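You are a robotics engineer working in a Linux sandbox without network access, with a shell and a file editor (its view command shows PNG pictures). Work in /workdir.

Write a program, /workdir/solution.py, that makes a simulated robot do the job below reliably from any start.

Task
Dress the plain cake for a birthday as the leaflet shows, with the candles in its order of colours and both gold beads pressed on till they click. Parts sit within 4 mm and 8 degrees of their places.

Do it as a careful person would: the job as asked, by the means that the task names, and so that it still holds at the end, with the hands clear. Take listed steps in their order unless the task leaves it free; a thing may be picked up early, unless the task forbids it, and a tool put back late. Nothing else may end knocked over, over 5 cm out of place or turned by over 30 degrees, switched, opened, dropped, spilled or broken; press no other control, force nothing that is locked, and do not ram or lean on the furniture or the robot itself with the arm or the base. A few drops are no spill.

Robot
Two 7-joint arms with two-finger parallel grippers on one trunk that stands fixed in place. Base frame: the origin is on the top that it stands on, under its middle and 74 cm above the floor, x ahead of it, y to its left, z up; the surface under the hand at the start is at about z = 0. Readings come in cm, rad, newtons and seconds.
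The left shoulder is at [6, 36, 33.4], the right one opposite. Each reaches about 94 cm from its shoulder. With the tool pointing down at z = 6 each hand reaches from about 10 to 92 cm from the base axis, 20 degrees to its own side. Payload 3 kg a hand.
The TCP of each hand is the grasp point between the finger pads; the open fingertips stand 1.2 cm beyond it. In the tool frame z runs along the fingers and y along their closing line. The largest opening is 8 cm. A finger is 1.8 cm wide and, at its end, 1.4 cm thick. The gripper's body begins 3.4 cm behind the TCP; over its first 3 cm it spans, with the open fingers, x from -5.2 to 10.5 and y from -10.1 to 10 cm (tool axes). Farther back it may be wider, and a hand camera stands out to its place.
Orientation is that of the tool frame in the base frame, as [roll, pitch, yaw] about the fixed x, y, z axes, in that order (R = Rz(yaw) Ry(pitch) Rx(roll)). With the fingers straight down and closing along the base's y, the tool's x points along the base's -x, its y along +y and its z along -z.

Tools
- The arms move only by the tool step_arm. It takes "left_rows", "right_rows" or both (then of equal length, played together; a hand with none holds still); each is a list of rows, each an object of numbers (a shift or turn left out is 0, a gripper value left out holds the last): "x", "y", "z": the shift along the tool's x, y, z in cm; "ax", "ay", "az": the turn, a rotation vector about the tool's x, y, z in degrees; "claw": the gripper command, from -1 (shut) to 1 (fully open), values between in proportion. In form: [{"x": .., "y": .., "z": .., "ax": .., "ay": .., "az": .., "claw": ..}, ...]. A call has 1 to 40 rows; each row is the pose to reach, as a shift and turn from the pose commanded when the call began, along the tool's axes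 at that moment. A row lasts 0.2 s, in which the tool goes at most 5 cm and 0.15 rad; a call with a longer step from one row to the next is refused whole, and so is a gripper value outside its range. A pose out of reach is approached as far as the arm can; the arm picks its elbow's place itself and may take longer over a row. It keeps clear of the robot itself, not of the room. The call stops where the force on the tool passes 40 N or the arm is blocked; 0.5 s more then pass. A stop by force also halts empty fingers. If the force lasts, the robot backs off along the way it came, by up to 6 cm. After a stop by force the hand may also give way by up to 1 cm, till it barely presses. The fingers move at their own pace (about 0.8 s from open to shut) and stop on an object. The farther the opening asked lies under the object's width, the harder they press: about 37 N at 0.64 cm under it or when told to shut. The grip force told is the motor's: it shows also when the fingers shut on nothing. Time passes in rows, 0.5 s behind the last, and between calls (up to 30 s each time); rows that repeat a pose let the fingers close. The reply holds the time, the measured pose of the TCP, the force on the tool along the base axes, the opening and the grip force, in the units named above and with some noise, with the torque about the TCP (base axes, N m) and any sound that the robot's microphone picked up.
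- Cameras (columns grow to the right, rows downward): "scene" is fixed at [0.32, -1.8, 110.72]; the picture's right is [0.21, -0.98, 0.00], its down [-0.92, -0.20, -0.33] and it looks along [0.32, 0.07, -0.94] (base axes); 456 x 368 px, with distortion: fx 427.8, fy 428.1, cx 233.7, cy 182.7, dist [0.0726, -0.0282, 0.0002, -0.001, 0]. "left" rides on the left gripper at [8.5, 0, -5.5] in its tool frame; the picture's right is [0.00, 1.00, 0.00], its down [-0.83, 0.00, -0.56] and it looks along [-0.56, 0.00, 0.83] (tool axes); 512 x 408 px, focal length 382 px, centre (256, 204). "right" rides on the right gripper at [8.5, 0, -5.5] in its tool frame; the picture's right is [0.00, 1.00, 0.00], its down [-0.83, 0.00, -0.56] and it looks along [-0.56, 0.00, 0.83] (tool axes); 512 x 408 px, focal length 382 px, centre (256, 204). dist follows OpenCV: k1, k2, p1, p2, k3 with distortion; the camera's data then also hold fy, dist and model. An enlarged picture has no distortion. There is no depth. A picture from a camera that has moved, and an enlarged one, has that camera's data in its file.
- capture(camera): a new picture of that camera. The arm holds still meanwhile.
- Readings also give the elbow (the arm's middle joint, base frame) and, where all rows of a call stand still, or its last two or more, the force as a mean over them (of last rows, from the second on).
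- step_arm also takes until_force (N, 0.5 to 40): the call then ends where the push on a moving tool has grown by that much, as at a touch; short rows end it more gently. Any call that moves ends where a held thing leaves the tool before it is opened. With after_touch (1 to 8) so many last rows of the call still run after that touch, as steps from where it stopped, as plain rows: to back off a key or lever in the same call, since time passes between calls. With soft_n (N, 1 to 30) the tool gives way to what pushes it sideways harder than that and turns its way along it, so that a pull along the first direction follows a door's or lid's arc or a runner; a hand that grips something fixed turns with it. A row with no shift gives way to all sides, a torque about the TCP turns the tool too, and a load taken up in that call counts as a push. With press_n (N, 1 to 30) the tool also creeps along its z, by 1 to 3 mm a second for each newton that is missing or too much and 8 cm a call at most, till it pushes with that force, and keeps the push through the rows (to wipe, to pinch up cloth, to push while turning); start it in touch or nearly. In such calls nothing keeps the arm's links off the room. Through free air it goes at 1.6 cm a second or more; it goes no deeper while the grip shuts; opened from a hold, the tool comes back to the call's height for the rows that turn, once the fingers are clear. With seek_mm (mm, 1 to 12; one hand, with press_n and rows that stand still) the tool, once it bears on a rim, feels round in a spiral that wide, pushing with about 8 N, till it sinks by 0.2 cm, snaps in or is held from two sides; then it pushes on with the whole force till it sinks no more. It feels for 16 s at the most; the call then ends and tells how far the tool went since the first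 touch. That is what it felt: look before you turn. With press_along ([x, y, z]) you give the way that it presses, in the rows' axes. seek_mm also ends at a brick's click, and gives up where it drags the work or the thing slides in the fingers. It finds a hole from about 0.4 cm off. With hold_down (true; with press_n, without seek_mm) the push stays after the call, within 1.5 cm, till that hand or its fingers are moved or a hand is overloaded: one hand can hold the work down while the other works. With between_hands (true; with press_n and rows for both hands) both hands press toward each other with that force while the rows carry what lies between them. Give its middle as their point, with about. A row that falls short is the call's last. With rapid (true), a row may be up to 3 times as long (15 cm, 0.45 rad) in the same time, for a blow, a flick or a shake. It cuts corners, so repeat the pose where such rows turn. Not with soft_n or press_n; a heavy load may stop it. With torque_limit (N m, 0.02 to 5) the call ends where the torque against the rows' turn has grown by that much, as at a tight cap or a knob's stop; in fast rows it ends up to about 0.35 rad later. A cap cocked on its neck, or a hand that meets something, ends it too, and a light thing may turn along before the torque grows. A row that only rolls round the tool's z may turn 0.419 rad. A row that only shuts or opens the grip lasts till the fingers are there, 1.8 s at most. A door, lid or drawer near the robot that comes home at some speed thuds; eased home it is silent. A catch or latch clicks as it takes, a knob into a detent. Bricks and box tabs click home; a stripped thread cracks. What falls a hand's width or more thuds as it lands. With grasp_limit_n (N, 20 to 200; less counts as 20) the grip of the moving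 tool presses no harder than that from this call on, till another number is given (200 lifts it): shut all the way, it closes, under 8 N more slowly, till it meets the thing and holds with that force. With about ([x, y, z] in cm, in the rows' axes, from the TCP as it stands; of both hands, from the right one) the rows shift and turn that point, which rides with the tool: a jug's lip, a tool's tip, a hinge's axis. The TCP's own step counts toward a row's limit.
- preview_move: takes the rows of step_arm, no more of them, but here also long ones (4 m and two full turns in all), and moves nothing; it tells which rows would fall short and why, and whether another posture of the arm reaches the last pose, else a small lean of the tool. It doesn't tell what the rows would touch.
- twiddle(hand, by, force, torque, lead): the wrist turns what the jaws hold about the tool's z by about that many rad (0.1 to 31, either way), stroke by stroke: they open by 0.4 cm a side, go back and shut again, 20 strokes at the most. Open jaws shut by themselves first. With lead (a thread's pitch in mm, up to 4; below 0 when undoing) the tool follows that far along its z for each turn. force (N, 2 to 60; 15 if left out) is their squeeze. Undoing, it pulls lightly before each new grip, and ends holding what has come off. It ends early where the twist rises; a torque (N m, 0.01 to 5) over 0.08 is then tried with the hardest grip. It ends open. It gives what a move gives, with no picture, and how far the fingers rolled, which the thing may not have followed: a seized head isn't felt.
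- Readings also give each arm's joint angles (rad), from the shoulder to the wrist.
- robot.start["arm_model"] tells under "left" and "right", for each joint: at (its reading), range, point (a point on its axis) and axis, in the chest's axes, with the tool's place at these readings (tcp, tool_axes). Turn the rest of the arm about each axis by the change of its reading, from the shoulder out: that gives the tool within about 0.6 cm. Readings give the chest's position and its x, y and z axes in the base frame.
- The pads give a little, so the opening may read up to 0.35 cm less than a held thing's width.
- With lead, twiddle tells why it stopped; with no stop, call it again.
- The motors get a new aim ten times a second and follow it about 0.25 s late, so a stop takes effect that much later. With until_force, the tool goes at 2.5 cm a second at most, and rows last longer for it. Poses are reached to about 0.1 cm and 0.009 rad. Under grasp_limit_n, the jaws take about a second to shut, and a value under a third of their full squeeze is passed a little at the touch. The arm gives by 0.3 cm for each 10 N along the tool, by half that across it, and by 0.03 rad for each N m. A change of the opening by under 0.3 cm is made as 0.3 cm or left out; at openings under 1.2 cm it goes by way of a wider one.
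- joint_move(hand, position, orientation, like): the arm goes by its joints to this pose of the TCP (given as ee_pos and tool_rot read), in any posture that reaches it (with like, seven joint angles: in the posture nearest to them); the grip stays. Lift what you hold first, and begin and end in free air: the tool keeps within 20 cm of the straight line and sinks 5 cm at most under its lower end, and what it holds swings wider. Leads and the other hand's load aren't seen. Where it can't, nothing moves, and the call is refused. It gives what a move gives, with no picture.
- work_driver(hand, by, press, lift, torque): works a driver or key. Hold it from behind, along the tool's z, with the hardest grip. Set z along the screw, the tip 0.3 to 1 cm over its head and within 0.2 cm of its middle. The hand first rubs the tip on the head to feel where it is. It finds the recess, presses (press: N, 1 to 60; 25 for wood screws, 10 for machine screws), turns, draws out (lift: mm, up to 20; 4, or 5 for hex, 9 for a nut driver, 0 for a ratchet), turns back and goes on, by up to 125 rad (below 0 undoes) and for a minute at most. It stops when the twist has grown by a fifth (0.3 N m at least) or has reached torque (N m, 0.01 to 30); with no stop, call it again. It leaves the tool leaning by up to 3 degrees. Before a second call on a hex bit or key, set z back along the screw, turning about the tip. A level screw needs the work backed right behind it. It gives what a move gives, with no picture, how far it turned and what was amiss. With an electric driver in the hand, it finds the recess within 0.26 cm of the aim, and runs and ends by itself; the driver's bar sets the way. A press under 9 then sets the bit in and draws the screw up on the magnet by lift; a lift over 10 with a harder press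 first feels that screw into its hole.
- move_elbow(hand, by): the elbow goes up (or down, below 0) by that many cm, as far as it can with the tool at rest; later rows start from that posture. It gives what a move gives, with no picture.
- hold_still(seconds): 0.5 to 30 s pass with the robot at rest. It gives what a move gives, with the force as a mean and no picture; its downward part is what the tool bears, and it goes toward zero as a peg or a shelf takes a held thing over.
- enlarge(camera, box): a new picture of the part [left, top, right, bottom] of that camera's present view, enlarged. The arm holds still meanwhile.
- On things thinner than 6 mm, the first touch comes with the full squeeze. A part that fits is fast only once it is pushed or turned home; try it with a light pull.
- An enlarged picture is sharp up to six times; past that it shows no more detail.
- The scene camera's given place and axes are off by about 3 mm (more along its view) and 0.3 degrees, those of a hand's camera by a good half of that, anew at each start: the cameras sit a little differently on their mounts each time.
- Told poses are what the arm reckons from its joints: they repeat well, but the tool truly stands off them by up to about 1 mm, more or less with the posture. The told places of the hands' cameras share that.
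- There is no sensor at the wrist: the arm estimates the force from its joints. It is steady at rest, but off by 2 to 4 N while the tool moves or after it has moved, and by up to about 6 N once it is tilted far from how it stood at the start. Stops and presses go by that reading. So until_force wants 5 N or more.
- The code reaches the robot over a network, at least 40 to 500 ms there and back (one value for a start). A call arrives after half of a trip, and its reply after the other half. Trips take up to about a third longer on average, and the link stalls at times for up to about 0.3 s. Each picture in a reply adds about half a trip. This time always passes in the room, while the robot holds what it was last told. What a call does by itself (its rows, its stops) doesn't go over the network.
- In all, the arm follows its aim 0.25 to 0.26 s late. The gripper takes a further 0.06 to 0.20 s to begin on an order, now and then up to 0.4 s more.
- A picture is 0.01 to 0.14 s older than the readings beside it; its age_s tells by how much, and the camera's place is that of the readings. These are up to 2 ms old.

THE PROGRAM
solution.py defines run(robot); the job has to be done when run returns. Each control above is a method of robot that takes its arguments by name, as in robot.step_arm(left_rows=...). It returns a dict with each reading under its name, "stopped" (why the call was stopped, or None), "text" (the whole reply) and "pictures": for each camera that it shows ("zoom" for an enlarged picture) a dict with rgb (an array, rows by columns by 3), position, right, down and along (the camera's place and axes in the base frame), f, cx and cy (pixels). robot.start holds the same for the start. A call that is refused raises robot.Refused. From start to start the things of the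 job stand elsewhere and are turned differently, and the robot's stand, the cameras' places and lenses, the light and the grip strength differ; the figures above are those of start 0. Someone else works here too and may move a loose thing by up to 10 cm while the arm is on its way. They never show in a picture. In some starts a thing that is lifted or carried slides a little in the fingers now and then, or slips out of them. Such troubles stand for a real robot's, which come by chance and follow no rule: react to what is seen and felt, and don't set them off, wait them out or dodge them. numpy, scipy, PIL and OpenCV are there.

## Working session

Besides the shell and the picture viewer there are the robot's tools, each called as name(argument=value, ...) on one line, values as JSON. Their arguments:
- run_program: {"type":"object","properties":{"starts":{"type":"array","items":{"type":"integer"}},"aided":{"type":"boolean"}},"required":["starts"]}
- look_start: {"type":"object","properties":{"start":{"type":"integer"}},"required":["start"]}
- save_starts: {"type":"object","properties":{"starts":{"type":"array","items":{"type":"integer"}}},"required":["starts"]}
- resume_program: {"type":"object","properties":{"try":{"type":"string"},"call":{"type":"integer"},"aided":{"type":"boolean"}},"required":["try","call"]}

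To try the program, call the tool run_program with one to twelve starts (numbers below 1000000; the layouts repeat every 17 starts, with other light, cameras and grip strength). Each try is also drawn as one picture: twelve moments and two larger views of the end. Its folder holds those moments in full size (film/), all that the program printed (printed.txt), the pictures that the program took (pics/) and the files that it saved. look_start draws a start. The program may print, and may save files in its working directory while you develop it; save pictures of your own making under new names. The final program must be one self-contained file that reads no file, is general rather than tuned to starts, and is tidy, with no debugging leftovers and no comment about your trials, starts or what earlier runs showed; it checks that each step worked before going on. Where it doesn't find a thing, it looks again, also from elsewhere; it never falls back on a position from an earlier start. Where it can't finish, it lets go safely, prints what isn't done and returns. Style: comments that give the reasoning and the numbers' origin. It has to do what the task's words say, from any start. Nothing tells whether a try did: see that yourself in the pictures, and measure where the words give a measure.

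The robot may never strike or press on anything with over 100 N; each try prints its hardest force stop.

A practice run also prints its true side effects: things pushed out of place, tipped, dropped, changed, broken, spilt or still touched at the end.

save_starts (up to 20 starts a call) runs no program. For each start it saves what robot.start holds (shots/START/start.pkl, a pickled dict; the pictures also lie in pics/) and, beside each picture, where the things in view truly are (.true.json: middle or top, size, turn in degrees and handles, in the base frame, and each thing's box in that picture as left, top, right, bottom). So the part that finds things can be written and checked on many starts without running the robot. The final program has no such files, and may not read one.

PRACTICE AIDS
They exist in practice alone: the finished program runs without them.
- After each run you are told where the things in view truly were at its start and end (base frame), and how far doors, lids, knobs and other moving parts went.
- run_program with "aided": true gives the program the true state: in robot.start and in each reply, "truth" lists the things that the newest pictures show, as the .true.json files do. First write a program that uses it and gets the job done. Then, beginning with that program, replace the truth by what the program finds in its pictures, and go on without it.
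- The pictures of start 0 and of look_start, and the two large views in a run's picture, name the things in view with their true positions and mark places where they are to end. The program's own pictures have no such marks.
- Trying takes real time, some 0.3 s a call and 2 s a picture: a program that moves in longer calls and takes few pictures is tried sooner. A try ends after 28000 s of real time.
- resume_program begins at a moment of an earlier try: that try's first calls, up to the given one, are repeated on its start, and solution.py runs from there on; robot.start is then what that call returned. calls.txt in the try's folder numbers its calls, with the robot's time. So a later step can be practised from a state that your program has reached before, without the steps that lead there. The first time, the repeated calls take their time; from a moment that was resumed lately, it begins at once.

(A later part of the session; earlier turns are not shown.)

```bash
cd /workdir; cat src/p1_base.py src/p2_fit.py
```

```text
import contextlib
import functools
import itertools
from typing import NamedTuple

import cv2
import numpy as np
from scipy.optimize import linear_sum_assignment
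from scipy.spatial.transform import Rotation

# ---------------------------------------------------------------- geometry
# Lengths are in cm, angles in rad unless written with DEG. A pose is a 4 x 4 matrix.

DEG = np.pi / 180
EX, EY, EZ = np.eye(3)
norm = np.linalg.norm


class Trouble(Exception):
    """A step did not work out; the caller looks again and tries anew."""


class Refusal(Trouble):
    """The robot would not make a move; nothing has moved."""


def unit(v):
    v = np.asarray(v, float)
    return v / (norm(v, axis=-1, keepdims=True) + 1e-12)


def turn(vector):
    return Rotation.from_rotvec(vector).as_matrix()


def turn_z(angle):
    c, s, o = np.cos(angle), np.sin(angle), np.zeros(np.shape(angle))
    return np.stack([c, -s, o, s, c, o, o, o, o + 1], -1).reshape(np.shape(angle) + (3, 3))


def turn_y(angle):
    c, s, o = np.cos(angle), np.sin(angle), np.zeros(np.shape(angle))
    return np.stack([c, o, s, o, o + 1, o, -s, o, c], -1).reshape(np.shape(angle) + (3, 3))


def pose(position=(0, 0, 0), rotation=np.eye(3)):
    position, rotation = np.asarray(position, float), np.asarray(rotation, float)
    out = np.zeros(np.broadcast_shapes(position.shape[:-1], rotation.shape[:-2]) + (4, 4))
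    out[..., :3, :3], out[..., :3, 3], out[..., 3, 3] = rotation, position, 1
    return out


def inverse(T):
    back = np.swapaxes(T[..., :3, :3], -1, -2)
    return pose(-(back @ T[..., :3, 3:])[..., 0], back)


def apply(T, points):
    """Points (n x 3, or one) moved by a pose or by a stack of poses."""
    points = np.asarray(points, float)
    if points.ndim == 1:
        return T[..., :3, :3] @ points + T[..., :3, 3]
    return points @ np.swapaxes(T[..., :3, :3], -1, -2) + T[..., None, :3, 3]


def shifted(T, by):
    out = np.array(T)
    out[..., :3, 3] += by
    return out


def angle_between(a, b):
    return np.arccos(np.clip(np.sum(unit(a) * unit(b), -1), -1, 1))


def direction(azimuth, from_up):
    return np.array([np.cos(azimuth) * np.sin(from_up), np.sin(azimuth) * np.sin(from_up), np.cos(from_up)])


def corners(low, high):
    return np.array(list(itertools.product(*zip(low, high))), float)


def along_line(a, b, step):
    """Points from a to b, at most step apart."""
    return np.linspace(a, b, int(np.ceil(norm(np.subtract(b, a)) / step)) + 1)


# ---------------------------------------------------------------- edge models
# Things are found by laying the edges of a model over a picture and moving the model till they agree.

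class Lathe:
    """A solid of revolution about z. Its profile runs from the axis at the foot round to the axis at the top.

    A profile row is (radius, height, crease, rough): crease weighs the circle there where it is no outline
    (0: not seen), and rough is how far the real surface strays from the model up to the next row.
    """
    CELL = 0.02

    def __init__(self, profile, at=(0, 0, 0)):
        self.r, self.z, self.crease, self.rough = np.array(profile, float).T
        self.at = np.array(at, float)
        self.normal = unit(np.stack([np.diff(self.z), -np.diff(self.r)], 1))
        self.low = np.array([-self.r.max(), -self.r.max(), self.z.min()]) + at
        self.high = np.array([self.r.max(), self.r.max(), self.z.max()]) + at
        outline = np.stack([self.r, self.z - self.z.min()], 1) / self.CELL
        section = np.zeros(np.ceil(outline.max(0)[::-1]).astype(int) + 2, np.uint8)
        cv2.fillPoly(section, [np.round(outline).astype(np.int32)], 1)
        # Shrunk by two cells, so that a point on the surface does not hide itself.
        self.section = cv2.erode(np.pad(section, ((2, 0), (0, 0))), np.ones((5, 5), np.uint8))[2:] > 0

    def radius_at(self, heights):
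        """The outer radius at these heights, 0 beyond the ends."""
        share = (np.asarray(heights)[..., None] - self.z[:-1]) / (np.diff(self.z) + 1e-9)
        return np.where((share >= 0) & (share <= 1), self.r[:-1] + share * np.diff(self.r), 0).max(-1)

    def edges(self, eye, step):
        """Rows of (point, tangent, weight, rough) for outlines and creases, hidden or not."""
        eye = eye - self.at
        reach, bearing = np.hypot(eye[0], eye[1]) + 1e-9, np.arctan2(eye[1], eye[0])
        out, up = self.normal.T
        # A face is turned to the eye where out * reach * cos(azimuth - bearing) exceeds this.
        level = out * self.r[:-1] + up * (self.z[:-1] - eye[2])
        rows = []
        for i in np.flatnonzero(np.abs(level) < out * reach):
            count = max(1, round(np.hypot(self.r[i + 1] - self.r[i], self.z[i + 1] - self.z[i]) / step))
            for azimuth in bearing + np.arccos(level[i] / (out[i] * reach)) * np.array([1, -1]):
                a, b = ([self.r[k] * np.cos(azimuth), self.r[k] * np.sin(azimuth), self.z[k]] for k in (i, i + 1))
                rows.append(line_edges(a, b, count, 1, self.rough[i]))
        for i in range(1, len(self.r) - 1):
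            circle = circle_edges((0, 0, self.z[i]), self.r[i], step, 1, max(self.rough[i - 1:i + 1]))
            toward = (circle[:, 0] * eye[0] + circle[:, 1] * eye[1]) / self.r[i]
            before, after = out[i - 1] * toward > level[i - 1], out[i] * toward > level[i]
            convex = out[i - 1] * up[i] > up[i - 1] * out[i]
            circle[:, 6] = np.where(before & after, self.crease[i], (before ^ after) & convex)
            rows.append(circle[circle[:, 6] > 0])
        rows = np.vstack(rows)
        rows[:, :3] += self.at
        return rows

    def hides(self, points, eye):
        way = unit(eye - points)
        near, far = slab(points, way, self.low, self.high)
        hidden = np.zeros(len(points), bool)
        hit = far > near
        t = near[hit, None] + (far - near)[hit, None] * np.linspace(0.02, 0.98, 32)
        p = points[hit, None] + way[hit, None] * t[..., None] - self.at
        row = np.clip(np.round((p[..., 2] - self.z.min()) / self.CELL).astype(int), 0, len(self.section) - 1)
        column = np.round(np.hypot(p[..., 0], p[..., 1]) / self.CELL).astype(int)
        hidden[hit] = self.section[row, np.minimum(column, self.section.shape[1] - 1)].any(1)
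        return hidden


class Block:
    """A box that hides what lies behind it."""

    def __init__(self, low, high):
        self.low, self.high = np.array(low, float), np.array(high, float)

    def hides(self, points, eye):
        near, far = slab(points, unit(eye - points), self.low + 0.02, self.high - 0.02)
        return (far > near) & (near < norm(eye - points, axis=1))


def slab(start, way, low, high):
    """How far along each ray it enters and leaves a box."""
    way = np.where(np.abs(way) < 1e-9, 1e-9, way)
    a, b = (np.asarray(low) - start) / way, (np.asarray(high) - start) / way
    return np.maximum(np.minimum(a, b).max(1), 0), np.maximum(a, b).min(1)


def line_edges(a, b, count, weight, rough):
    a, b = np.asarray(a, float), np.asarray(b, float)
    rows = np.empty((count, 8))
    rows[:, :3] = a + (b - a) * ((np.arange(count) + 0.5) / count)[:, None]
    rows[:, 3:6], rows[:, 6], rows[:, 7] = (b - a) / count, weight, rough
    return rows


def circle_edges(centre, radius, step, weight, rough):
    count = max(8, round(2 * np.pi * radius / step))
    a = np.arange(count) * 2 * np.pi / count
    rows = np.zeros((count, 8))
    rows[:, 0], rows[:, 1] = radius * np.cos(a), radius * np.sin(a)
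    rows[:, 3], rows[:, 4] = -rows[:, 1] * 2 * np.pi / count, rows[:, 0] * 2 * np.pi / count
    rows[:, :3] += centre
    rows[:, 6], rows[:, 7] = weight, rough
    return rows


class Shape:
    """Solids and drawn edges of one rigid thing. grain (cm) is the finest detail needed to recognise it."""

    def __init__(self, centre, grain, step, solids=(), chains=(), circles=(), rough=0.0):
        self.centre, self.grain, self.step, self.solids = np.array(centre, float), grain, step, list(solids)
        drawn = [line_edges(a, b, max(1, round(norm(np.subtract(b, a)) / step)), 1, rough)
                 for chain in chains for a, b in zip(chain, chain[1:])]
        drawn += [circle_edges(at, radius, step, 1, rough) for at, radius in circles]
        self.drawn = np.vstack(drawn + [np.zeros((0, 8))])
        extremes = np.vstack([self.drawn[:, :3]] + [corners(solid.low, solid.high) for solid in self.solids])
        self.box = corners(extremes.min(0), extremes.max(0))
        self.reach = norm(extremes - self.centre, axis=1).max()

    def hides(self, T, points, eye):
        back = inverse(T)
        points, eye = apply(back, points), apply(back, eye)
        hidden = np.zeros(len(points), bool)
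        for solid in self.solids:
            hidden |= solid.hides(points, eye)
        return hidden

    def visible_edges(self, T, eye, screens):
        """The edges, in the base frame, that neither the thing itself nor a (shape, pose) in screens hides."""
        own_eye = apply(inverse(T), eye)
        rows = np.vstack([self.drawn] + [s.edges(own_eye, self.step) for s in self.solids if isinstance(s, Lathe)])
        rows[:, :3], rows[:, 3:6] = apply(T, rows[:, :3]), rows[:, 3:6] @ T[:3, :3].T
        sight = unit(apply(T, self.centre) - eye)
        for shape, place in [(self, T)] + screens:
            if norm(np.cross(apply(place, shape.centre) - eye, sight)) < shape.reach + self.reach:
                rows = rows[~shape.hides(place, rows[:, :3], eye)]
        return rows


class View:
    """A picture with its camera's pose (x right, y down, z ahead) and the things known to be in the way."""
    # Brightness and two colour differences. Colour counts more, because shadows change it least.
    CHANNELS = np.array([[1 / 3, 1 / 3, 1 / 3], [1.1, -1.1, 0], [0.55, 0.55, -1.1]], np.float32)

    def __init__(self, rgb, camera, f, middle, screens=()):
        self.rgb, self.camera, self.f, self.middle = rgb, camera, f, np.array(middle, float)
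        self.eye, self.size, self.screens = camera[:3, 3], np.array(rgb.shape[1::-1]), list(screens)
        self._levels, self._maps = {}, {}

    def project(self, points):
        p = apply(inverse(self.camera), points)
        return self.middle + self.f * p[..., :2] / np.maximum(p[..., 2:], 0.1)

    def ray(self, pixels):
        p = (np.asarray(pixels, float) - self.middle) / self.f
        return np.concatenate([p, np.ones_like(p[..., :1])], -1) @ self.camera[:3, :3].T

    def on_level(self, pixels, height):
        ray = self.ray(pixels)
        return self.eye + ray * (height - self.eye[2]) / np.minimum(ray[..., 2:], -1e-3)

    def shows(self, pixels, border=0):
        return ((pixels >= border) & (pixels <= self.size - 1 - border)).all(-1)

    def pixels_per_cm(self, point):
        return self.f / max((point - self.eye) @ self.camera[:3, 2], 1)

    def slopes(self, level):
        """Colour gradients relative to the brightness, in the picture shrunk by 2 ** level."""
        if level not in self._levels:
            small = cv2.resize(self.rgb.astype(np.float32), None, fx=0.5 ** level, fy=0.5 ** level,
                               interpolation=cv2.INTER_AREA)
            image = cv2.GaussianBlur(cv2.transform(small, self.CHANNELS), (0, 0), 0.7 if level else 1.0)
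            light = cv2.blur(image[..., 0], (7, 7))[..., None] + 25
            gx, gy = (cv2.Sobel(image, -1, dx, 1 - dx, scale=1 / 8) / light for dx in (1, 0))
            self._levels[level] = np.stack([(gx * gx).sum(2), (gx * gy).sum(2), (gy * gy).sum(2)], -1)
        return self._levels[level]

    def edge_maps(self, level):
        """For 12 directions of an edge's normal: how clearly such an edge runs within a pixel of each place."""
        if level not in self._maps:
            maps = [clearness(edge_strength(self.slopes(level), np.cos(a), np.sin(a)))
                    for a in np.arange(12) * np.pi / 12]
            self._maps[level] = np.array([cv2.GaussianBlur(m, (0, 0), 0.6) for m in maps], np.float32)
        return self._maps[level]

    def pixel_motion(self, points, pivot):
        """How the pixels of points move with a shift and a small turn about the pivot: n x 2 x 6."""
        p = apply(inverse(self.camera), points)
        axes = self.camera[:3, :3].T
        shift = self.f / p[:, 2, None, None] * (axes[:2] - (p[:, :2] / p[:, 2:])[..., None] * axes[2])
        return np.concatenate([shift, np.cross((points - pivot)[:, None], shift)], 2)


def edge_strength(slopes, nx, ny):
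    """The gradient across an edge with this normal, less the gradient along it."""
    xx, xy, yy = np.moveaxis(slopes, -1, 0)
    across = np.maximum(xx * nx * nx + 2 * xy * nx * ny + yy * ny * ny, 0)
    return np.maximum(np.sqrt(across) - 1.5 * np.sqrt(np.maximum(xx + yy - across, 0)), 0)


def clearness(strength):
    """0 for grain and shading (about 1 % a pixel), near 1 for a real edge (5 % and more)."""
    return strength ** 2 / (strength ** 2 + 0.025 ** 2)


class Estimate:
    """A thing's pose and what is unknown about it.

    The columns of spread are one-sigma changes (shift, then turn about the shape's centre). What no column
    holds stays fixed: that is how "stands on the table" or "lies between the pads" is told to the fit.
    """

    def __init__(self, shape, T, spread):
        self.shape, self.T, self.spread = shape, T, spread
        self.support = 0.0      # the share of the model's visible edges that the last picture bore out
        self.evidence = 0.0     # cm of edge borne out less cm of edge missed, over all pictures
        self.exposed = 0.0      # cm of edge that the last picture should have shown

    @classmethod
    def about(cls, shape, T, shift, tilt, pivot=None):
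        """With these sigmas (one or three each) along the frame's axes and about them, through the pivot."""
        spread = np.diag(np.concatenate([np.broadcast_to(shift, 3), np.broadcast_to(tilt, 3)]))
        if pivot is not None:
            spread[:3, 3:] = np.cross(spread[3:, 3:], apply(T, shape.centre) - pivot).T
        return cls(shape, T, spread)

    @property
    def centre(self):
        return apply(self.T, self.shape.centre)

    def changed(self, amounts, spread=None):
        change, pivot = self.spread @ amounts, self.centre
        T = pose(pivot + change[:3], turn(change[3:])) @ shifted(self.T, -pivot)
        out = Estimate(self.shape, T, self.spread if spread is None else spread)
        out.support, out.evidence = self.support, self.evidence
        return out

    def moved(self, by):
        out = Estimate(self.shape, by @ self.T, np.kron(np.eye(2), by[:3, :3]) @ self.spread)
        out.support, out.evidence = self.support, self.evidence
        return out

    def favoured(self, evidence):
        self.evidence = evidence
        return self

    def loosened(self, shift, tilt=0.0):
        """The same, less certain by that much."""
        wider = np.hstack([self.spread, Estimate.about(self.shape, self.T, shift, tilt).spread])
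        return self.changed(np.zeros(self.spread.shape[1]), np.linalg.qr(wider.T, mode='r').T)

    def in_view(self, view, screens):
        """Visible edges: points, pixels, normals in the picture, weights (cm as seen) and roughness (pixels)."""
        rows = self.shape.visible_edges(self.T, view.eye, view.screens + list(screens))
        pixels = view.project(rows[:, :3])
        rows, pixels = rows[view.shows(pixels, 3)], pixels[view.shows(pixels, 3)]
        run, scale = view.project(rows[:, :3] + rows[:, 3:6]) - pixels, view.pixels_per_cm(self.centre)
        normals = unit(np.stack([run[:, 1], -run[:, 0]], 1))
        return rows[:, :3], pixels, normals, rows[:, 6] * norm(run, axis=1) / scale, rows[:, 7] * scale

    def coarse_level(self, view):
        return int(max(0, np.round(np.log2(view.pixels_per_cm(self.centre) * self.shape.grain))))

    def slid(self, view, screens=()):
        """Shifted across the picture, within three sigmas, to where most edges agree; with a rough score."""
        level = self.coarse_level(view)
        maps, k = view.edge_maps(level), 0.5 ** level
        _, pixels, normals, weights, _ = self.in_view(view, screens)
        motion = view.pixel_motion(self.centre[None], self.centre)[0] @ self.spread * k
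        cover = motion @ motion.T + 0.5 * np.eye(2)
        rx, ry = np.minimum(np.ceil(3 * np.sqrt(np.diag(cover))), 60).astype(int)
        maps = np.pad(maps, ((0, 0), (ry, ry + 1), (rx, rx + 1)))
        bins = np.round(np.arctan2(normals[:, 1], normals[:, 0]) * 12 / np.pi).astype(int) % 12
        score = np.zeros((2 * ry + 1, 2 * rx + 1), np.float32)
        for (x, y), b, w in zip(np.round((pixels + 0.5) * k - 0.5).astype(int), bins, weights):
            score += w * maps[b, y:y + 2 * ry + 1, x:x + 2 * rx + 1]
        shifts = np.stack(np.meshgrid(np.arange(-rx, rx + 1), np.arange(-ry, ry + 1)), -1)
        oddness = (shifts @ np.linalg.inv(cover) * shifts).sum(2)
        score -= (0.35 + 0.01 * oddness) * weights.sum()
        best = np.unravel_index(np.argmax(score), score.shape)
        return motion.T @ np.linalg.solve(cover - 0.49 * np.eye(2), shifts[best]), score[best]

    def fitted(self, views, amounts=None, screens=()):
        """Moved till its edges lie on those of the views, from coarse to fine (reweighted least squares)."""
        count = self.spread.shape[1]
        amounts = np.zeros(count) if amounts is None else amounts
        for finer, window in ((0, 2.5), (0, 1.5), (1, 2.0), (1, 1.5), (2, 2.0), (3, 1.5), (3, 1.2)):
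            now = self.changed(amounts)
            found = [now.offsets(view, screens, max(0, now.coarse_level(view) - finer), window) for view in views]
            motion, offset, weight, clear, scale = (np.concatenate(column) for column in zip(*found))
            motion = motion @ self.spread
            # Neighbouring edge points err alike, so all together count as 30 independent ones.
            trust = 30 * weight * clear / (weight.sum() + 1e-9)
            step = np.zeros(count)
            for width in (3.0, 2.0, 1.5):
                w = trust / (1 + ((offset - motion @ step) / width) ** 2) ** 2
                knowledge = motion.T * w @ motion + np.eye(count)
                step = np.linalg.solve(knowledge, motion.T @ (w * offset) - amounts)
            amounts = amounts + step
        borne_out = weight @ (clear / (1 + ((offset - motion @ step) / 1.5) ** 4))
        out = self.changed(amounts, self.spread @ np.linalg.cholesky(np.linalg.inv(knowledge)))
        out.support, out.exposed = borne_out / (weight.sum() + 1e-9), weight.sum()
        out.evidence += borne_out - weight.sum() * (0.4 + 0.005 * amounts @ amounts)
        return out

    def offsets(self, view, screens, level, window):
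        """For each edge point, how far along its normal the picture's edge lies, in units of the expected error."""
        points, pixels, normals, weights, rough = self.in_view(view, screens)
        if not len(points):
            return np.zeros((0, 6)), *np.zeros((4, 0))
        k = 0.5 ** level
        window, error = np.hypot(window, rough * k), np.hypot(0.7, rough * k)
        steps = np.arange(-int(2.5 * window.max()) - 3, int(2.5 * window.max()) + 4)
        places = (((pixels + 0.5) * k - 0.5)[:, None] + steps[:, None] * normals[:, None]).astype(np.float32)
        slopes = cv2.remap(view.slopes(level), places, None, cv2.INTER_LINEAR)
        strength = edge_strength(slopes, normals[:, :1], normals[:, 1:])
        # An edge is a narrow peak; shading and gleams are wide, and cancel against their values 3 pixels aside.
        before, middle, after = strength[:, 2:-4], strength[:, 3:-3], strength[:, 4:-2]
        sharp = np.maximum(middle - (strength[:, :-6] + strength[:, 6:]) / 2, 0)
        merit = ((middle >= before) & (middle > after)) * clearness(1.5 * sharp) * sharp ** 0.2
        merit *= np.exp(-0.5 * (steps[3:-3] / window[:, None]) ** 2)
        i = np.arange(len(points)), np.argmax(merit, 1)
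        peak = 0.5 * (before[i] - after[i]) / np.minimum(before[i] - 2 * middle[i] + after[i], -1e-9)
        offset = steps[3:-3][i[1]] + np.clip(peak, -0.5, 0.5)
        motion = np.einsum('ni,nij->nj', normals, view.pixel_motion(points, self.centre)) * k
        return motion / error[:, None], offset / error, weights, clearness(1.5 * sharp[i]) * (merit[i] > 0), error


def best_fits(guesses, view, keep, screens=()):
    """The guesses that suit the view best after fitting, the best first."""
    slid = [(guess, *guess.slid(view, screens)) for guess in guesses]
    slid.sort(key=lambda entry: -entry[2] - entry[0].evidence)
    fits = [guess.fitted([view], amounts, screens) for guess, amounts, _ in slid[:keep]]
    return sorted(fits, key=lambda fit: -fit.evidence)
```

```bash
cd /workdir; cat src/p3_body.py src/p4_parts.py
```

```text
# ---------------------------------------------------------------- the robot's body
# The links and ranges are those of robot.start["arm_model"], written for the right arm with all joints at zero.
# The left arm is the same with its four rolling joints counted the other way round.

SHOULDER = {'left': np.array([6, 36, 33.39]), 'right': np.array([6, -36, 33.39])}
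SENSE = {'left': np.array([-1, 1, -1, 1, -1, 1, -1]), 'right': np.ones(7)}
UPPER_ARM, FOREARM, WRIST = np.array([[8.25, 0, 31.6], [-8.25, 0, 38.4], [-8.8, 0, 20.7]])
# Joint 4 stops short of the stretched arm, and joints 3 and 5 short of postures that twist the arm into itself.
LOWEST, HIGHEST = np.array([[-2.862, -1.728, -1.5, 0.6, -2.4, -0.576, -3.648],
                            [2.862, 1.728, 1.5, 3.037, 2.4, 3.124, 2.077]])
# Balls (x, y, z, radius) that enclose the three links, each from its first joint.
LINK_BALLS = [np.array(balls, float) for balls in (
    [(0, 0, 23, 7), (4, 0, 28, 7.5)],
    [(0, 0, 0, 9), (-8.25, 0, 10, 7), (-8.25, 0, 19, 7), (-8.25, 0, 28, 7.5)],
    [(0, 5, 0, 7), (0, -5, 0, 7), (-8.8, 0, -1, 6), (-8.8, 0, 5, 5.5)])]

# The hand as boxes in the tool frame, mirrored in y: lowest corner, highest corner, whether it moves with the
# finger (then y counts from the pad), and the margin kept round it, which grows with the distance from the TCP.
HAND = np.array([
    (-0.9, 0, -0.9, 0.9, 1.45, 1.2, 1, 0),          # fingertip, with the pad as its inner face
    (-1.05, 0.75, -3.5, 1.05, 2.65, -0.6, 1, 0.1),  # finger
    (-2.4, 0, -5, 2.4, 10.2, -3.4, 0, 0.3),         # body, in three slices
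    (-2.8, 0, -7, 2.8, 10.2, -5, 0, 0.3),
    (-3.2, 0, -10.5, 3.2, 10.2, -7, 0, 0.3),
    (-5.2, 0, -7.9, -3.1, 1.65, -4.3, 0, 0.2),      # box on its back
    (2.4, 0, -10, 8, 1.2, -5.5, 0, 0.4),            # camera's stalk
    (7.4, 0, -8.2, 10.7, 1.3, -4.6, 0, 0.4),        # camera
    (-4.6, 0, -17, 4.6, 9.5, -10.5, 0, 0.8)])       # last link
PAD_LOW, PAD_HIGH = HAND[0, [0, 2]], HAND[0, [3, 5]]

# The hand's camera as told (x right, y down, z ahead), and the slope of half its picture's height.
CAMERA_LEAN = np.arctan2(0.5625, 0.8268)
MOUNT = pose((8.51, 0, -5.555), turn_y(-CAMERA_LEAN) @ turn_z(np.pi / 2))
HALF_VIEW = np.array([256, 204]) / 382


def tool_rotation(yaw, pitch):
    """Fingers down, closing line level. At yaw 0 the camera is on the robot's side; pitch lowers the camera."""
    return turn_z(yaw) @ turn_y(np.pi - np.asarray(pitch))


def hand_outline():
    """Points along the edges of the hand's boxes: rows of x, y, z, the finger's side (or 0) and the margin."""
    rows = []
    for box in HAND:
        ends = corners(box[:3] if box[6] else box[:3] - EY * box[4], box[3:6])
        lines = [along_line(a, b, 0.7 if box[6] else 2.2) for a, b in itertools.combinations(ends, 2)
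                 if np.count_nonzero(a != b) == 1]
        points = np.unique(np.vstack(lines), axis=0)
        rows += [[x, y * side, z, box[6] * side, box[7]] for x, y, z in points for side in (1, -1)[:1 + int(box[6])]]
    return np.array(rows, np.float32)


HAND_OUTLINE = hand_outline()
FINGERTIPS = HAND_OUTLINE[:, 4] == 0


def hand_boxes(opening):
    boxes = []
    for box in HAND:
        if box[6]:
            low, high = box[:3] + EY * opening / 2, box[3:6] + EY * opening / 2
            boxes += [(low, high), (low - EY * (low[1] + high[1]), high - EY * (low[1] + high[1]))]
        else:
            boxes.append((box[:3] - EY * box[4], box[3:6]))
    return boxes


def room_to_hand(points, openings, boxes=HAND):
    """How far points (... x n x 3, in the tool frame) are from the hand and its margins."""
    x, y, z = np.moveaxis(points, -1, 0)
    room = np.full(x.shape, np.inf, x.dtype)
    for box in boxes.astype(x.dtype):
        gaps = (np.maximum(np.maximum(box[i] - v, v - box[i + 3]), 0)
                for i, v in enumerate((x, np.abs(y) - box[6] * openings / 2, z)))
        room = np.minimum(room, np.sqrt(sum(gap * gap for gap in gaps)) - box[7])
    return room


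def moved_balls(T, balls):
    centres = apply(T, balls[:, :3])
    return np.concatenate([centres, np.broadcast_to(balls[:, 3:], centres.shape[:-1] + (1,))], -1)


def forward(side, joints):
    """The tool's poses and the balls round the arm at these joint angles."""
    q = np.moveaxis(joints * SENSE[side], -1, 0)
    upper = pose(SHOULDER[side], turn_z(q[0]) @ turn_y(q[1]) @ turn_z(q[2]))
    fore = upper @ pose(UPPER_ARM, turn_y(q[3]))
    wrist = fore @ pose(FOREARM, turn_z(q[4]) @ turn_y(q[5]))
    balls = np.concatenate([moved_balls(T, b) for T, b in zip((upper, fore, wrist), LINK_BALLS)], -2)
    return wrist @ pose(WRIST, turn_z(q[6])), balls


def postures(side, tools, count):
    """For each tool pose, joint angles that reach it and their costs (inf where there are none).

    The arm has one joint to spare, so the last one is stepped through count values and the rest follow in closed form.
    """
    q7 = np.linspace(LOWEST[6], HIGHEST[6], count) * SENSE[side][6]
    R6 = tools[..., None, :3, :3] @ turn_z(-q7)
    to_wrist = tools[..., None, :3, 3] - R6 @ WRIST - SHOULDER[side]
    seen = np.einsum('...ij,...i->...j', R6, to_wrist)
    a, b, span = norm(UPPER_ARM), norm(FOREARM), norm(to_wrist, axis=-1)
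    with np.errstate(invalid='ignore'):
        q4 = np.arccos((span ** 2 - a * a - b * b) / (2 * a * b)) + np.arcsin(8.25 / a) + np.arcsin(8.25 / b)
        folded = turn_y(-q4) @ UPPER_ARM + FOREARM
        roll = np.arcsin(-seen[..., 1] / folded[..., 0])
    found = []
    for q5 in (roll, np.copysign(np.pi, roll) - roll):
        q6 = np.arctan2(folded[..., 0] * np.cos(q5), folded[..., 2]) - np.arctan2(seen[..., 0], seen[..., 2])
        R3 = R6 @ turn_y(-q6) @ turn_z(-q5) @ turn_y(-q4)
        way = np.where(R3[..., 2, 0] < 0, 1, -1)
        q1, q3 = (np.arctan2(way * y, way * x) for y, x in ((R3[..., 1, 2], R3[..., 0, 2]),
                                                            (R3[..., 2, 1], -R3[..., 2, 0])))
        q2 = way * np.arccos(np.clip(R3[..., 2, 2], -1, 1))
        q = np.stack([q1, q2, q3, q4, q5, (q6 + 1.8) % (2 * np.pi) - 1.8, q7 + 0 * q1], -1) * SENSE[side]
        spare = np.minimum(q - LOWEST, HIGHEST - q)
        # Far from the stops, little twisted, the elbow high and the wrist well off the shoulder.
        cost = (0.06 / np.maximum(spare, 0.01)).sum(-1) + 0.08 * (q1 ** 2 + q3 ** 2 + q5 ** 2)
        cost += 0.02 * (a - R3[..., 2, :] @ UPPER_ARM) + 0.1 * np.maximum(28 - span, 0)
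        found.append((q, np.where((spare > 0.08).all(-1) & (span > 22), cost, np.inf)))
    return np.concatenate([q for q, _ in found], -2), np.concatenate([cost for _, cost in found], -1)


def posture_costs(side, tools):
    """The cost of the best posture for each tool pose; nearly equal poses are worked out once."""
    keys = np.round(tools[:, :3].reshape(-1, 12) / np.tile([0.05, 0.05, 0.05, 3], 3))
    _, first, index = np.unique(keys, axis=0, return_index=True, return_inverse=True)
    return postures(side, tools[first], 48)[1].min(-1)[index.ravel()]


def posture_near(side, tool, joints):
    """The posture for a tool pose that lies nearest to these joint angles, or None."""
    q, cost = postures(side, tool, 300)
    q, cost = q[np.isfinite(cost)], cost[np.isfinite(cost)]
    return q[np.argmin(norm(q - joints, axis=1) + 0.1 * cost)] if len(q) else None


class Prism:
    """A box with rounded upright edges; with the full radius, a cylinder."""

    def __init__(self, T, low, high, radius=0.0):
        self.middle = T @ pose(np.add(low, high) / 2)
        self.back = inverse(self.middle).astype(np.float32)
        self.half, self.radius = np.subtract(high, low).astype(np.float32) / 2, radius
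        ends = apply(T, corners(low, high))
        self.low, self.high = ends.min(0), ends.max(0)

    def distance(self, points):
        beyond = np.abs(points @ self.back[:3, :3].T + self.back[:3, 3]) - self.half
        beside = np.hypot(*np.maximum(beyond[:, :2].T + self.radius, 0)) - self.radius
        return np.hypot(np.maximum(beside, 0), np.maximum(beyond[:, 2], 0))


class World:
    """What is in the way: the table (z = 0), prisms and balls. Rooms are told up to a cap."""

    def __init__(self, prisms=(), balls=()):
        self.prisms, self.balls = list(prisms), np.reshape(balls, (-1, 4))

    def __add__(self, other):
        return World(self.prisms + other.prisms, np.vstack([self.balls, other.balls]))

    def room_to_prisms(self, points, cap):
        flat = points.reshape(-1, 3)
        room, low, high = np.minimum(flat[:, 2], cap), flat.min(0) - cap, flat.max(0) + cap
        for prism in self.prisms:
            if (prism.low < high).all() and (prism.high > low).all():
                near = np.flatnonzero(flat[:, 2] < prism.high[2] + cap)
                room[near] = np.minimum(room[near], prism.distance(flat[near]))
        return room.reshape(points.shape[:-1])

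    def room(self, points, cap):
        """How far points are from everything."""
        to_balls = norm(points[..., None, :] - self.balls[:, :3], axis=-1) - self.balls[:, 3]
        return np.minimum(self.room_to_prisms(points, cap), to_balls.min(-1, initial=cap))

    def ball_room(self, balls, cap):
        return (self.room(balls[..., :3], cap + balls[..., 3].max()) - balls[..., 3]).min(-1)

    def hand_room(self, tools, openings, cap):
        """For each tool pose: the room between fingertips and surfaces, and that everywhere else."""
        tools, rooms = tools.astype(np.float32), np.zeros((2, len(tools)))
        openings = np.broadcast_to(openings, len(tools)).astype(np.float32)[:, None]
        heights = tools[:, 2, :3] @ HAND_OUTLINE[:, :3].T + tools[:, 2, 3:]
        heights += tools[:, 2, 1:2] * openings / 2 * HAND_OUTLINE[:, 3]
        above = np.flatnonzero(heights.min(1) > 0)
        for i in np.array_split(above, len(above) // 200 + 1) if len(above) else ():
            points = apply(tools[i], HAND_OUTLINE[:, :3])
            points += (tools[i, :3, 1] * openings[i] / 2)[:, None] * HAND_OUTLINE[:, 3:4]
            room = self.room_to_prisms(points, cap + 1) - HAND_OUTLINE[:, 4]
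            gaps = np.maximum(points.min((0, 1)) - self.balls[:, :3], self.balls[:, :3] - points.max((0, 1)))
            balls = self.balls[gaps.max(1) < self.balls[:, 3] + cap + 1].astype(np.float32)
            to_balls = room_to_hand(apply(inverse(tools[i]).astype(np.float32), balls[:, :3]), openings[i])
            rooms[0, i] = room[:, FINGERTIPS].min(1)
            rooms[1, i] = np.minimum(room[:, ~FINGERTIPS].min(1), (to_balls - balls[:, 3]).min(1, initial=cap))
        return np.minimum(rooms, cap)

    def in_sight(self, eye, point, beyond):
        """Whether the line from the eye is free up to that far before the point."""
        return self.room(along_line(point + unit(eye - point) * beyond, eye, 0.5), 1).min() > 0.2


def hand_world(tool, opening):
    return World([Prism(tool, low, high) for low, high in hand_boxes(opening)])


# ---------------------------------------------------------------- the things of the job
# All sizes are measured from the things. Each has z up and its origin under its middle, as it is to stand.

# Colours as (log red / green, log green / blue), which light and shade leave nearly unchanged.
TINTS = {'white': (0, 0), 'gold': (0.25, 0.9), 'pink': (0.45, -0.15), 'teal': (-0.45, 0.03), 'wood': (0.13, 0.21),
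         'red': (0.85, 0.07), 'yellow': (0.16, 0.97), 'green': (-0.75, 0.55), 'blue': (-0.57, -0.54),
         'purple': (0.31, -0.65)}
CANDLE_COLOURS = ('red', 'yellow', 'green', 'blue', 'purple')


def cake_top(filled=()):
    """The pink rings round the cake's holes; where a holder covers one, the rim of its cup, which is as wide."""
    return Shape((0, 0, CAKE_TOP), 0.08, 0.15, circles=[((*hole, 9.1 if hole in filled else 7.52), radius)
                                                        for hole in POLE_HOLES + HOLDER_HOLES for radius in (0.83, 0.52)])


def rectangle(x0, x1, y0, y1, z):
    return [(x0, y0, z), (x1, y0, z), (x1, y1, z), (x0, y1, z), (x0, y0, z)]


POLE_PROFILE = [
    (0, 0, 0, 0), (0.1, 0, 0.5, 0), (0.3, 0.6, 0, 0), (0.3, 2.3, 0.3, 0), (0.75, 2.3, 0.6, 0), (0.75, 2.6, 0.6, 0),
    (0.3, 2.6, 0.3, 0), (0.3, 9.5, 0.3, 0), (0.65, 9.5, 0.6, 0), (0.65, 10.8, 0.6, 0), (0.3, 10.8, 0.3, 0),
    (0.3, 14.88, 0.3, 0), (0.18, 15, 0.5, 0), (0, 15, 0, 0)]
SLEEVE_PROFILE = [(0.36, 0, 1, 0), (0.65, 0, 0.7, 0), (0.65, 3, 0.7, 0), (0.36, 3, 1, 0), (0.36, 0, 1, 0)]
BEAD_PROFILE = [
    (0, 0.9, 0, 0), (0.325, 0.9, 0, 0), (0.325, 0, 2, 0), (0.586, 0, 0, 0), (0.8, 0.25, 0, 0), (0.84, 0.77, 0, 0),
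    (0.83, 1.19, 0, 0), (0.61, 1.55, 0, 0), (0.2, 1.69, 0, 0), (0, 1.7, 0, 0)]
HOLDER_PROFILE = [
    (0, 0, 0, 0), (0.075, 0, 0.5, 0), (0.24, 0.55, 0, 0), (0.24, 2.11, 0.4, 0), (0.93, 2.11, 0, 0.03),
    (1.03, 2.11, 0.6, 0.03), (1.03, 2.41, 0.6, 0.03), (0.93, 2.41, 0, 0), (0.82, 2.41, 0.4, 0), (0.82, 3.7, 0.7, 0),
    (0.52, 3.7, 1, 0), (0.52, 2.41, 0, 0), (0, 2.41, 0, 0)]
CANDLE_PROFILE = [
    (0, 0, 0, 0), (0.4, 0, 0.5, 0.02), (0.47, 0.1, 0, 0.03), (0.47, 5.8, 0, 0.02), (0.1, 6.5, 0, 0),
    (0.06, 6.5, 0, 0), (0.06, 7.2, 0, 0), (0, 7.2, 0, 0)]

# The cake's y points from the arc of holders to the banner. The holders' holes run from left to right.
CAKE_TOP = 7.5
POLE_HOLES = [(-6, 3.6), (6, 3.6)]
HOLDER_HOLES = [(6.2 * np.sin(a * DEG), -6.2 * np.cos(a * DEG)) for a in (-74, -37, 0, 37, 74)]
CAKE_BULK = Shape((0, 0, 3.75), 1, 1, [Lathe([(0, 0, 0, 0), (9.2, 0, 0, 0), (9.2, 7.5, 0, 0), (0, 7.5, 0, 0)])])
# The piped rosettes round its rim.
RIM_RADIUS = 8.55
ROSETTES = np.array([(RIM_RADIUS * np.cos(a), RIM_RADIUS * np.sin(a), 7.7, 0.7) for a in np.arange(0, 360, 5) * DEG])

# The blue tray with the tea towel is no part of the job, but parts may lie hard by it.
TRAY_HALF, TRAY_TOP, TOWEL_TOP = np.array([8.45, 7.5]), 4.0, 4.8
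TRAY = Shape((0, 0, TRAY_TOP), 0.2, 0.3, [Block((*-TRAY_HALF + 0.3, 0), (*TRAY_HALF - 0.3, TRAY_TOP))], rough=0.05,
             chains=[[(*(TRAY_HALF - inset) * (x, y), TRAY_TOP) for inset in insets] for x, y in ((1, 1), (-1, -1))
                     for insets in ([(0, 1), (0, 2 * TRAY_HALF[1] - 1)], [(1, 0), (2 * TRAY_HALF[0] - 1, 0)])])

# The leaflet's sheet, from the middle of its lower edge: A3, with the frames of eight panels, leaning back.
LEAFLET = Shape((0, 15, 0), 0.3, 0.5, rough=0.04, chains=[
    rectangle(-21, 21, 0, 29.7, 0), rectangle(-20, 20, 0.75, 26.75, 0), [(-20, 13.7, 0), (20, 13.7, 0)],
    *([(x, 0.75, 0), (x, 26.75, 0)] for x in (-10, 0, 10))])
LEAFLET_LEAN = 60 * DEG
# The middles of the five candles, from left to right, in its picture of the finished cake.
DRAWN_CANDLES = np.array([(2.64, 7.9, 0), (3.16, 6.9, 0), (4.4, 6.5, 0), (5.92, 6.5, 0), (7.12, 7.1, 0)])


class Grip(NamedTuple):
    """A way to hold a part, or a stack of them."""
    held: np.ndarray        # the part's pose in the tool frame
    width: np.ndarray       # the opening that the part leaves
    opening: np.ndarray     # the opening to come and go with
    cost: np.ndarray
    rough: np.ndarray       # whether the part may shift as the fingers shut, so that it can only be laid down again

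    def at(self, index):
        return Grip(*(field[index] for field in self))


def side_grips(half_thickness, low, high):
    """Grips across a part, between two heights of it, with its axis at any angle in the plane of the pads.

    The pads have to lie on a good length of that stretch, and keep 1.5 mm off anything thicker beside it.
    """
    middle = (low + high) / 2
    half = float(half_thickness(0.0, middle))
    plane = np.stack(np.meshgrid(np.arange(-3, 3.01, 0.1), np.arange(-4, 4, 0.05)), -1).reshape(-1, 2)
    bulges = plane[half_thickness(plane[:, 0], plane[:, 1] + middle) > half + 0.03]
    stretch = np.outer(np.arange(low, high, 0.04) - middle, (0, 1))
    offsets = np.stack(np.meshgrid(np.arange(-9, 10) * 0.1, np.arange(-3, 19) * 0.1), -1).reshape(-1, 1, 2)
    for angle in np.arange(0, 360, 10) * DEG:
        R = turn_y(angle)[::2, ::2]
        near, line = bulges @ R.T + offsets, stretch @ R.T + offsets
        fouled = ((np.abs(near[..., 0]) < PAD_HIGH[0] + 0.15) & (near[..., 1] < PAD_HIGH[1] + 0.15)).any(1)
        inset = np.minimum(line - PAD_LOW, PAD_HIGH - line).min(2)
        length, inset = 0.04 * (inset > 0.1).sum(1), inset.max(1)
        costs = 0.6 / np.clip(length, 0.1, 1.6) + 0.2 / np.clip(inset, 0.1, 0.8) + 0.05 * np.abs(offsets[:, 0, 0])
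        costs[fouled | (length < 0.45) | (inset < 0.3)] = np.inf
        # The best offset, and ever shallower ones for where the table or a neighbour stops the fingertips early.
        outward = offsets[:, 0] @ np.array([(-0.7, 0.7), (0, 1), (0.5, 0.87)]).T
        for best in {np.argmin(costs - weight * way) for way in outward.T for weight in (0, 0.4, 1.2, 5)}:
            if np.isfinite(costs[best]):
                x, z = offsets[best, 0]
                yield Grip(pose((x, 0, z), turn_y(angle)) @ pose(-EZ * middle), 2 * half,
                           2 * half + 1.1, costs[best], False)


def lathe_skin(lathe):
    """Points on the surface, 3 mm apart along the profile."""
    profile = np.stack([lathe.r, lathe.z], 1)
    r, z = np.vstack([along_line(a, b, 0.3)[1:] for a, b in zip(profile, profile[1:])]).T
    return (turn_z(np.arange(12) * np.pi / 6)[:, None] @ np.stack([r, 0 * r, z], 1)[..., None]).reshape(-1, 3) + lathe.at


def lathe_balls(lathe):
    heights = along_line(lathe.low[2], lathe.high[2], 0.4)
    radii = lathe.radius_at(heights[:, None] + np.linspace(-0.2, 0.2, 9)).max(1)
    heights = np.clip(heights, lathe.low[2] + 0.7 * radii, lathe.high[2] - 0.7 * radii)
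    return np.column_stack([np.outer(heights, EZ) + lathe.at, radii])


class Kind:
    """A sort of round part.

    rests are the tilts (degrees) at which it stays put when loose, the handiest first, and leans those at which
    it may be propped; stretches are the (lowest, highest) heights to grip it at; the part goes entry cm deep
    into or over what takes it; squeeze is in N; showy lists the places, from its centre, that may catch the eye.
    """
    spins = pose(rotation=turn_z(np.arange(0, 360, 10) * DEG))
    round = True

    def __init__(self, name, colours, shape, rests, leans, stretches, entry, squeeze=25, showy=()):
        self.name, self.colours, self.shape, self.stretches = name, colours, shape, stretches
        self.rests, self.leans, self.entry, self.squeeze = rests, leans, entry, squeeze
        self.showy = np.array([(0, 0, 0), *showy], float)
        self.balls, self.skin = self.make_hull()

    def make_hull(self):
        return lathe_balls(self.shape.solids[0]), lathe_skin(self.shape.solids[0])

    def make_grips(self):
        def half_thickness(aside, height):
            return np.sqrt(np.maximum(self.shape.solids[0].radius_at(height) ** 2 - aside ** 2, 0))
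        return [grip for stretch in self.stretches for grip in side_grips(half_thickness, *stretch)]

    def grips(self):
        """All grips in which the part keeps off the gripper's body."""
        grips = Grip(*map(np.array, zip(*self.make_grips())))
        room = room_to_hand(apply(grips.held, self.balls[:, :3]), 0, HAND[2:]) - self.balls[:, 3]
        return grips.at(room.min(1) > 0.2)

    def between_pads(self, held, margin=0.0):
        """The least and greatest y of what lies between the pads, widened by a margin, of a part held so."""
        x, y, z = np.moveaxis(apply(held.astype(np.float32), self.skin.astype(np.float32)), -1, 0)
        inside = (np.abs(x) < PAD_HIGH[0] + margin) & (z < PAD_HIGH[1] + margin)
        return np.where(inside, y, 9).min(-1), np.where(inside, y, -9).max(-1)

    def centred(self, held):
        """Where the fingers push a part to as they shut."""
        return shifted(held, -EY * np.mean(self.between_pads(held)))

    def rough_grips(self, T, count):
        """Grips drawn at random, from any side and also off the fingers' middle, for a part in a tight spot."""
        draw = np.random.default_rng(count).uniform
        roll, aside = 30 * DEG * draw(-1, 1, count) ** 3, 3 * draw(-1, 1, count) ** 3
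        R = tool_rotation(draw(0, 2 * np.pi, count), draw(-45, 25, count) * DEG)
        R = R @ Rotation.from_rotvec(np.outer(roll, EX)).as_matrix()
        cores = self.cores()[draw(0, len(self.cores()), count).astype(int)]
        offsets = np.stack([draw(-0.55, 0.55, count), aside, draw(0.1, 0.85, count)], 1)
        held = pose(offsets, np.swapaxes(R, 1, 2)) @ pose(-apply(T, cores)) @ T
        (low, high), opening = self.between_pads(held), 2 * np.abs(self.between_pads(held, 0.25)).max(0) + 0.7
        cost = 2 * (high - low) / (high - low).min() + np.abs(low + high) + 2 * np.abs(roll) + norm(offsets[:, ::2], axis=1)
        grips = Grip(held, high - low, np.maximum(opening, 1.3), cost, np.ones(count, bool))
        return grips.at((opening < 7.9) & (high - low < 4))

    def cores(self):
        """Points on the axis that a rough grip has to enclose."""
        return np.outer(np.mean(self.stretches, 1), EZ)

    def resting(self, place, azimuth, tilt):
        return self.standing_on(place, turn_z(azimuth) @ (turn_y(tilt) if self.round else turn(EX * tilt)))

    def heading(self, T):
        """The azimuth with which resting() comes nearest to this pose."""
        return np.arctan2(*T[1::-1, 2 if self.round else 0])

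    def standing_on(self, place, R):
        """The pose, turned so, with its centre over a place and its lowest point on it."""
        return pose(place - R @ self.shape.centre * (1, 1, 0) - EZ * (self.skin @ R[2]).min(), R)

    def squared(self, T):
        """A round part's pose, spun about its axis so that its y is level."""
        if not self.round:
            return T
        return pose(T[:3, 3], turn_z(np.arctan2(T[1, 2], T[0, 2])) @ turn_y(angle_between(T[:3, 2], EZ)))


class BannerKind(Kind):
    """Two sleeves, 12 cm apart along x, and a web between them."""
    spins = pose(rotation=turn_z(np.array([0, np.pi])))
    round = False

    def make_hull(self):
        sleeves = self.shape.solids[:2]
        web = np.array([(x, 0, z, 0.25) for x in np.linspace(-5, 5, 15) for z in (0.3, 1.5, 2.7)])
        faces = [(x, y, z) for x in np.linspace(-5.3, 5.3, 22) for y in (-0.15, 0.15) for z in np.linspace(0.1, 2.9, 6)]
        return np.vstack([*map(lathe_balls, sleeves), web]), np.vstack([*map(lathe_skin, sleeves), faces])

    def cores(self):
        return np.array([(x, 0, z) for x in (-6, 6) for z in (0.8, 1.5, 2.2)], float)

    def make_grips(self):
        def half_thickness(aside, height):
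            return 0.15 + 0 * (aside + height)
        grips = [grip for stretch in self.stretches for grip in side_grips(half_thickness, *stretch)
                 if abs(grip.held[2, 2]) > 0.7]
        # Lying flat, it is taken by a sleeve's ends: the web would buckle if squeezed edge to edge.
        for x, lean, tilt, depth in itertools.product((-6.3, 6.3), range(0, 360, 15), (-90, 90), (0.5, 0.7, 0.85)):
            held = pose(EZ * depth, turn_y(lean * DEG) @ turn(EX * tilt * DEG)) @ pose((-x, 0, -1.5))
            grips.append(Grip(held, 3, 4, 1 + depth, False))
        return grips


POLE = Kind('pole', ['gold'], Shape((0, 0, 7.5), 0.08, 0.2, [Lathe(POLE_PROFILE)]),
            rests=[90], leans=[0, 80, 100], stretches=[(11.8, 14.8), (5, 8)], entry=2.3,
            showy=[(0, 0, 2.65), (0, 0, -5)])
BANNER = BannerKind('banner', ['pink'], Shape(
    (0, 0, 1.5), 0.1, 0.2, [Lathe(SLEEVE_PROFILE, (x, 0, 0)) for x in (-6, 6)] + [
        Block((-5.4, -0.15, 0.1), (5.4, 0.15, 2.9))],
    chains=[[(-5.35, y, z), (5.35, y, z)] for y in (-0.15, 0.15) for z in (0.1, 2.9)]),
    rests=[0, 90], leans=[15, 75], stretches=[(1.3, 2.9), (0.1, 1.7)], entry=4.2, showy=[(6, 0, 0)])
# The squeeze has to pass the 25 N that a push fit may take on to the bead.
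BEAD = Kind('bead', ['gold'], Shape((0, 0, 0.85), 0.04, 0.08, [Lathe(BEAD_PROFILE)]),
            rests=[0, 88, 124, 180], leans=[], stretches=[(0.3, 1.2)], entry=0.85, squeeze=37)
HOLDER = Kind('holder', ['white'], Shape((0, 0, 1.85), 0.07, 0.12, [Lathe(HOLDER_PROFILE)]),
              rests=[100, 180], leans=[0, 25, 50, 75, 125, 150], stretches=[(2.45, 3.7), (0.55, 2.1)], entry=2.11)
CANDLE = Kind('candle', CANDLE_COLOURS, Shape((0, 0, 3.6), 0.1, 0.15, [Lathe(CANDLE_PROFILE)]),
              rests=[90], leans=[0, 70, 110], stretches=[(3.6, 5.8), (0.3, 2.5)], entry=1.3)


class Board:
    """One of the two boards that the parts come on: its racks (their middles in y) and what stands in them."""
    PLATE = (-12.5, -12, 0), (12.5, 12, 0.8)

    def __init__(self, racks, kind, slots, holes=(), pegs=()):
        self.kind, self.slots = kind, np.array(slots, float)
        self.racks = [((-11, y - 1.5, 0.8), (11, y + 1.5, 3.2)) for y in racks]
        self.pegs = np.reshape([(x, y, z, 0.35) for x, y in pegs for z in (1, 1.5, 2)], (-1, 4))
        blocks = [Block(*rack) for rack in self.racks]
        outlines = [rectangle(low[0], high[0], low[1], high[1], high[2]) for low, high in [self.PLATE] + self.racks]
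        self.shape = Shape((0, 0, 0.8), 0.25, 0.4, blocks, outlines, [((x, y, 3.2), 0.33) for x, y in holes])


BOARDS = (Board([7], POLE, [(x, 7, 0.9) for x in (-5, 5)], pegs=[(-6, -1), (6, -1)]),
          Board([4, -6], CANDLE, [(4.4 * k, 4, 0.8) for k in range(-2, 3)], [(4.4 * k, -6) for k in range(-2, 3)]))
```

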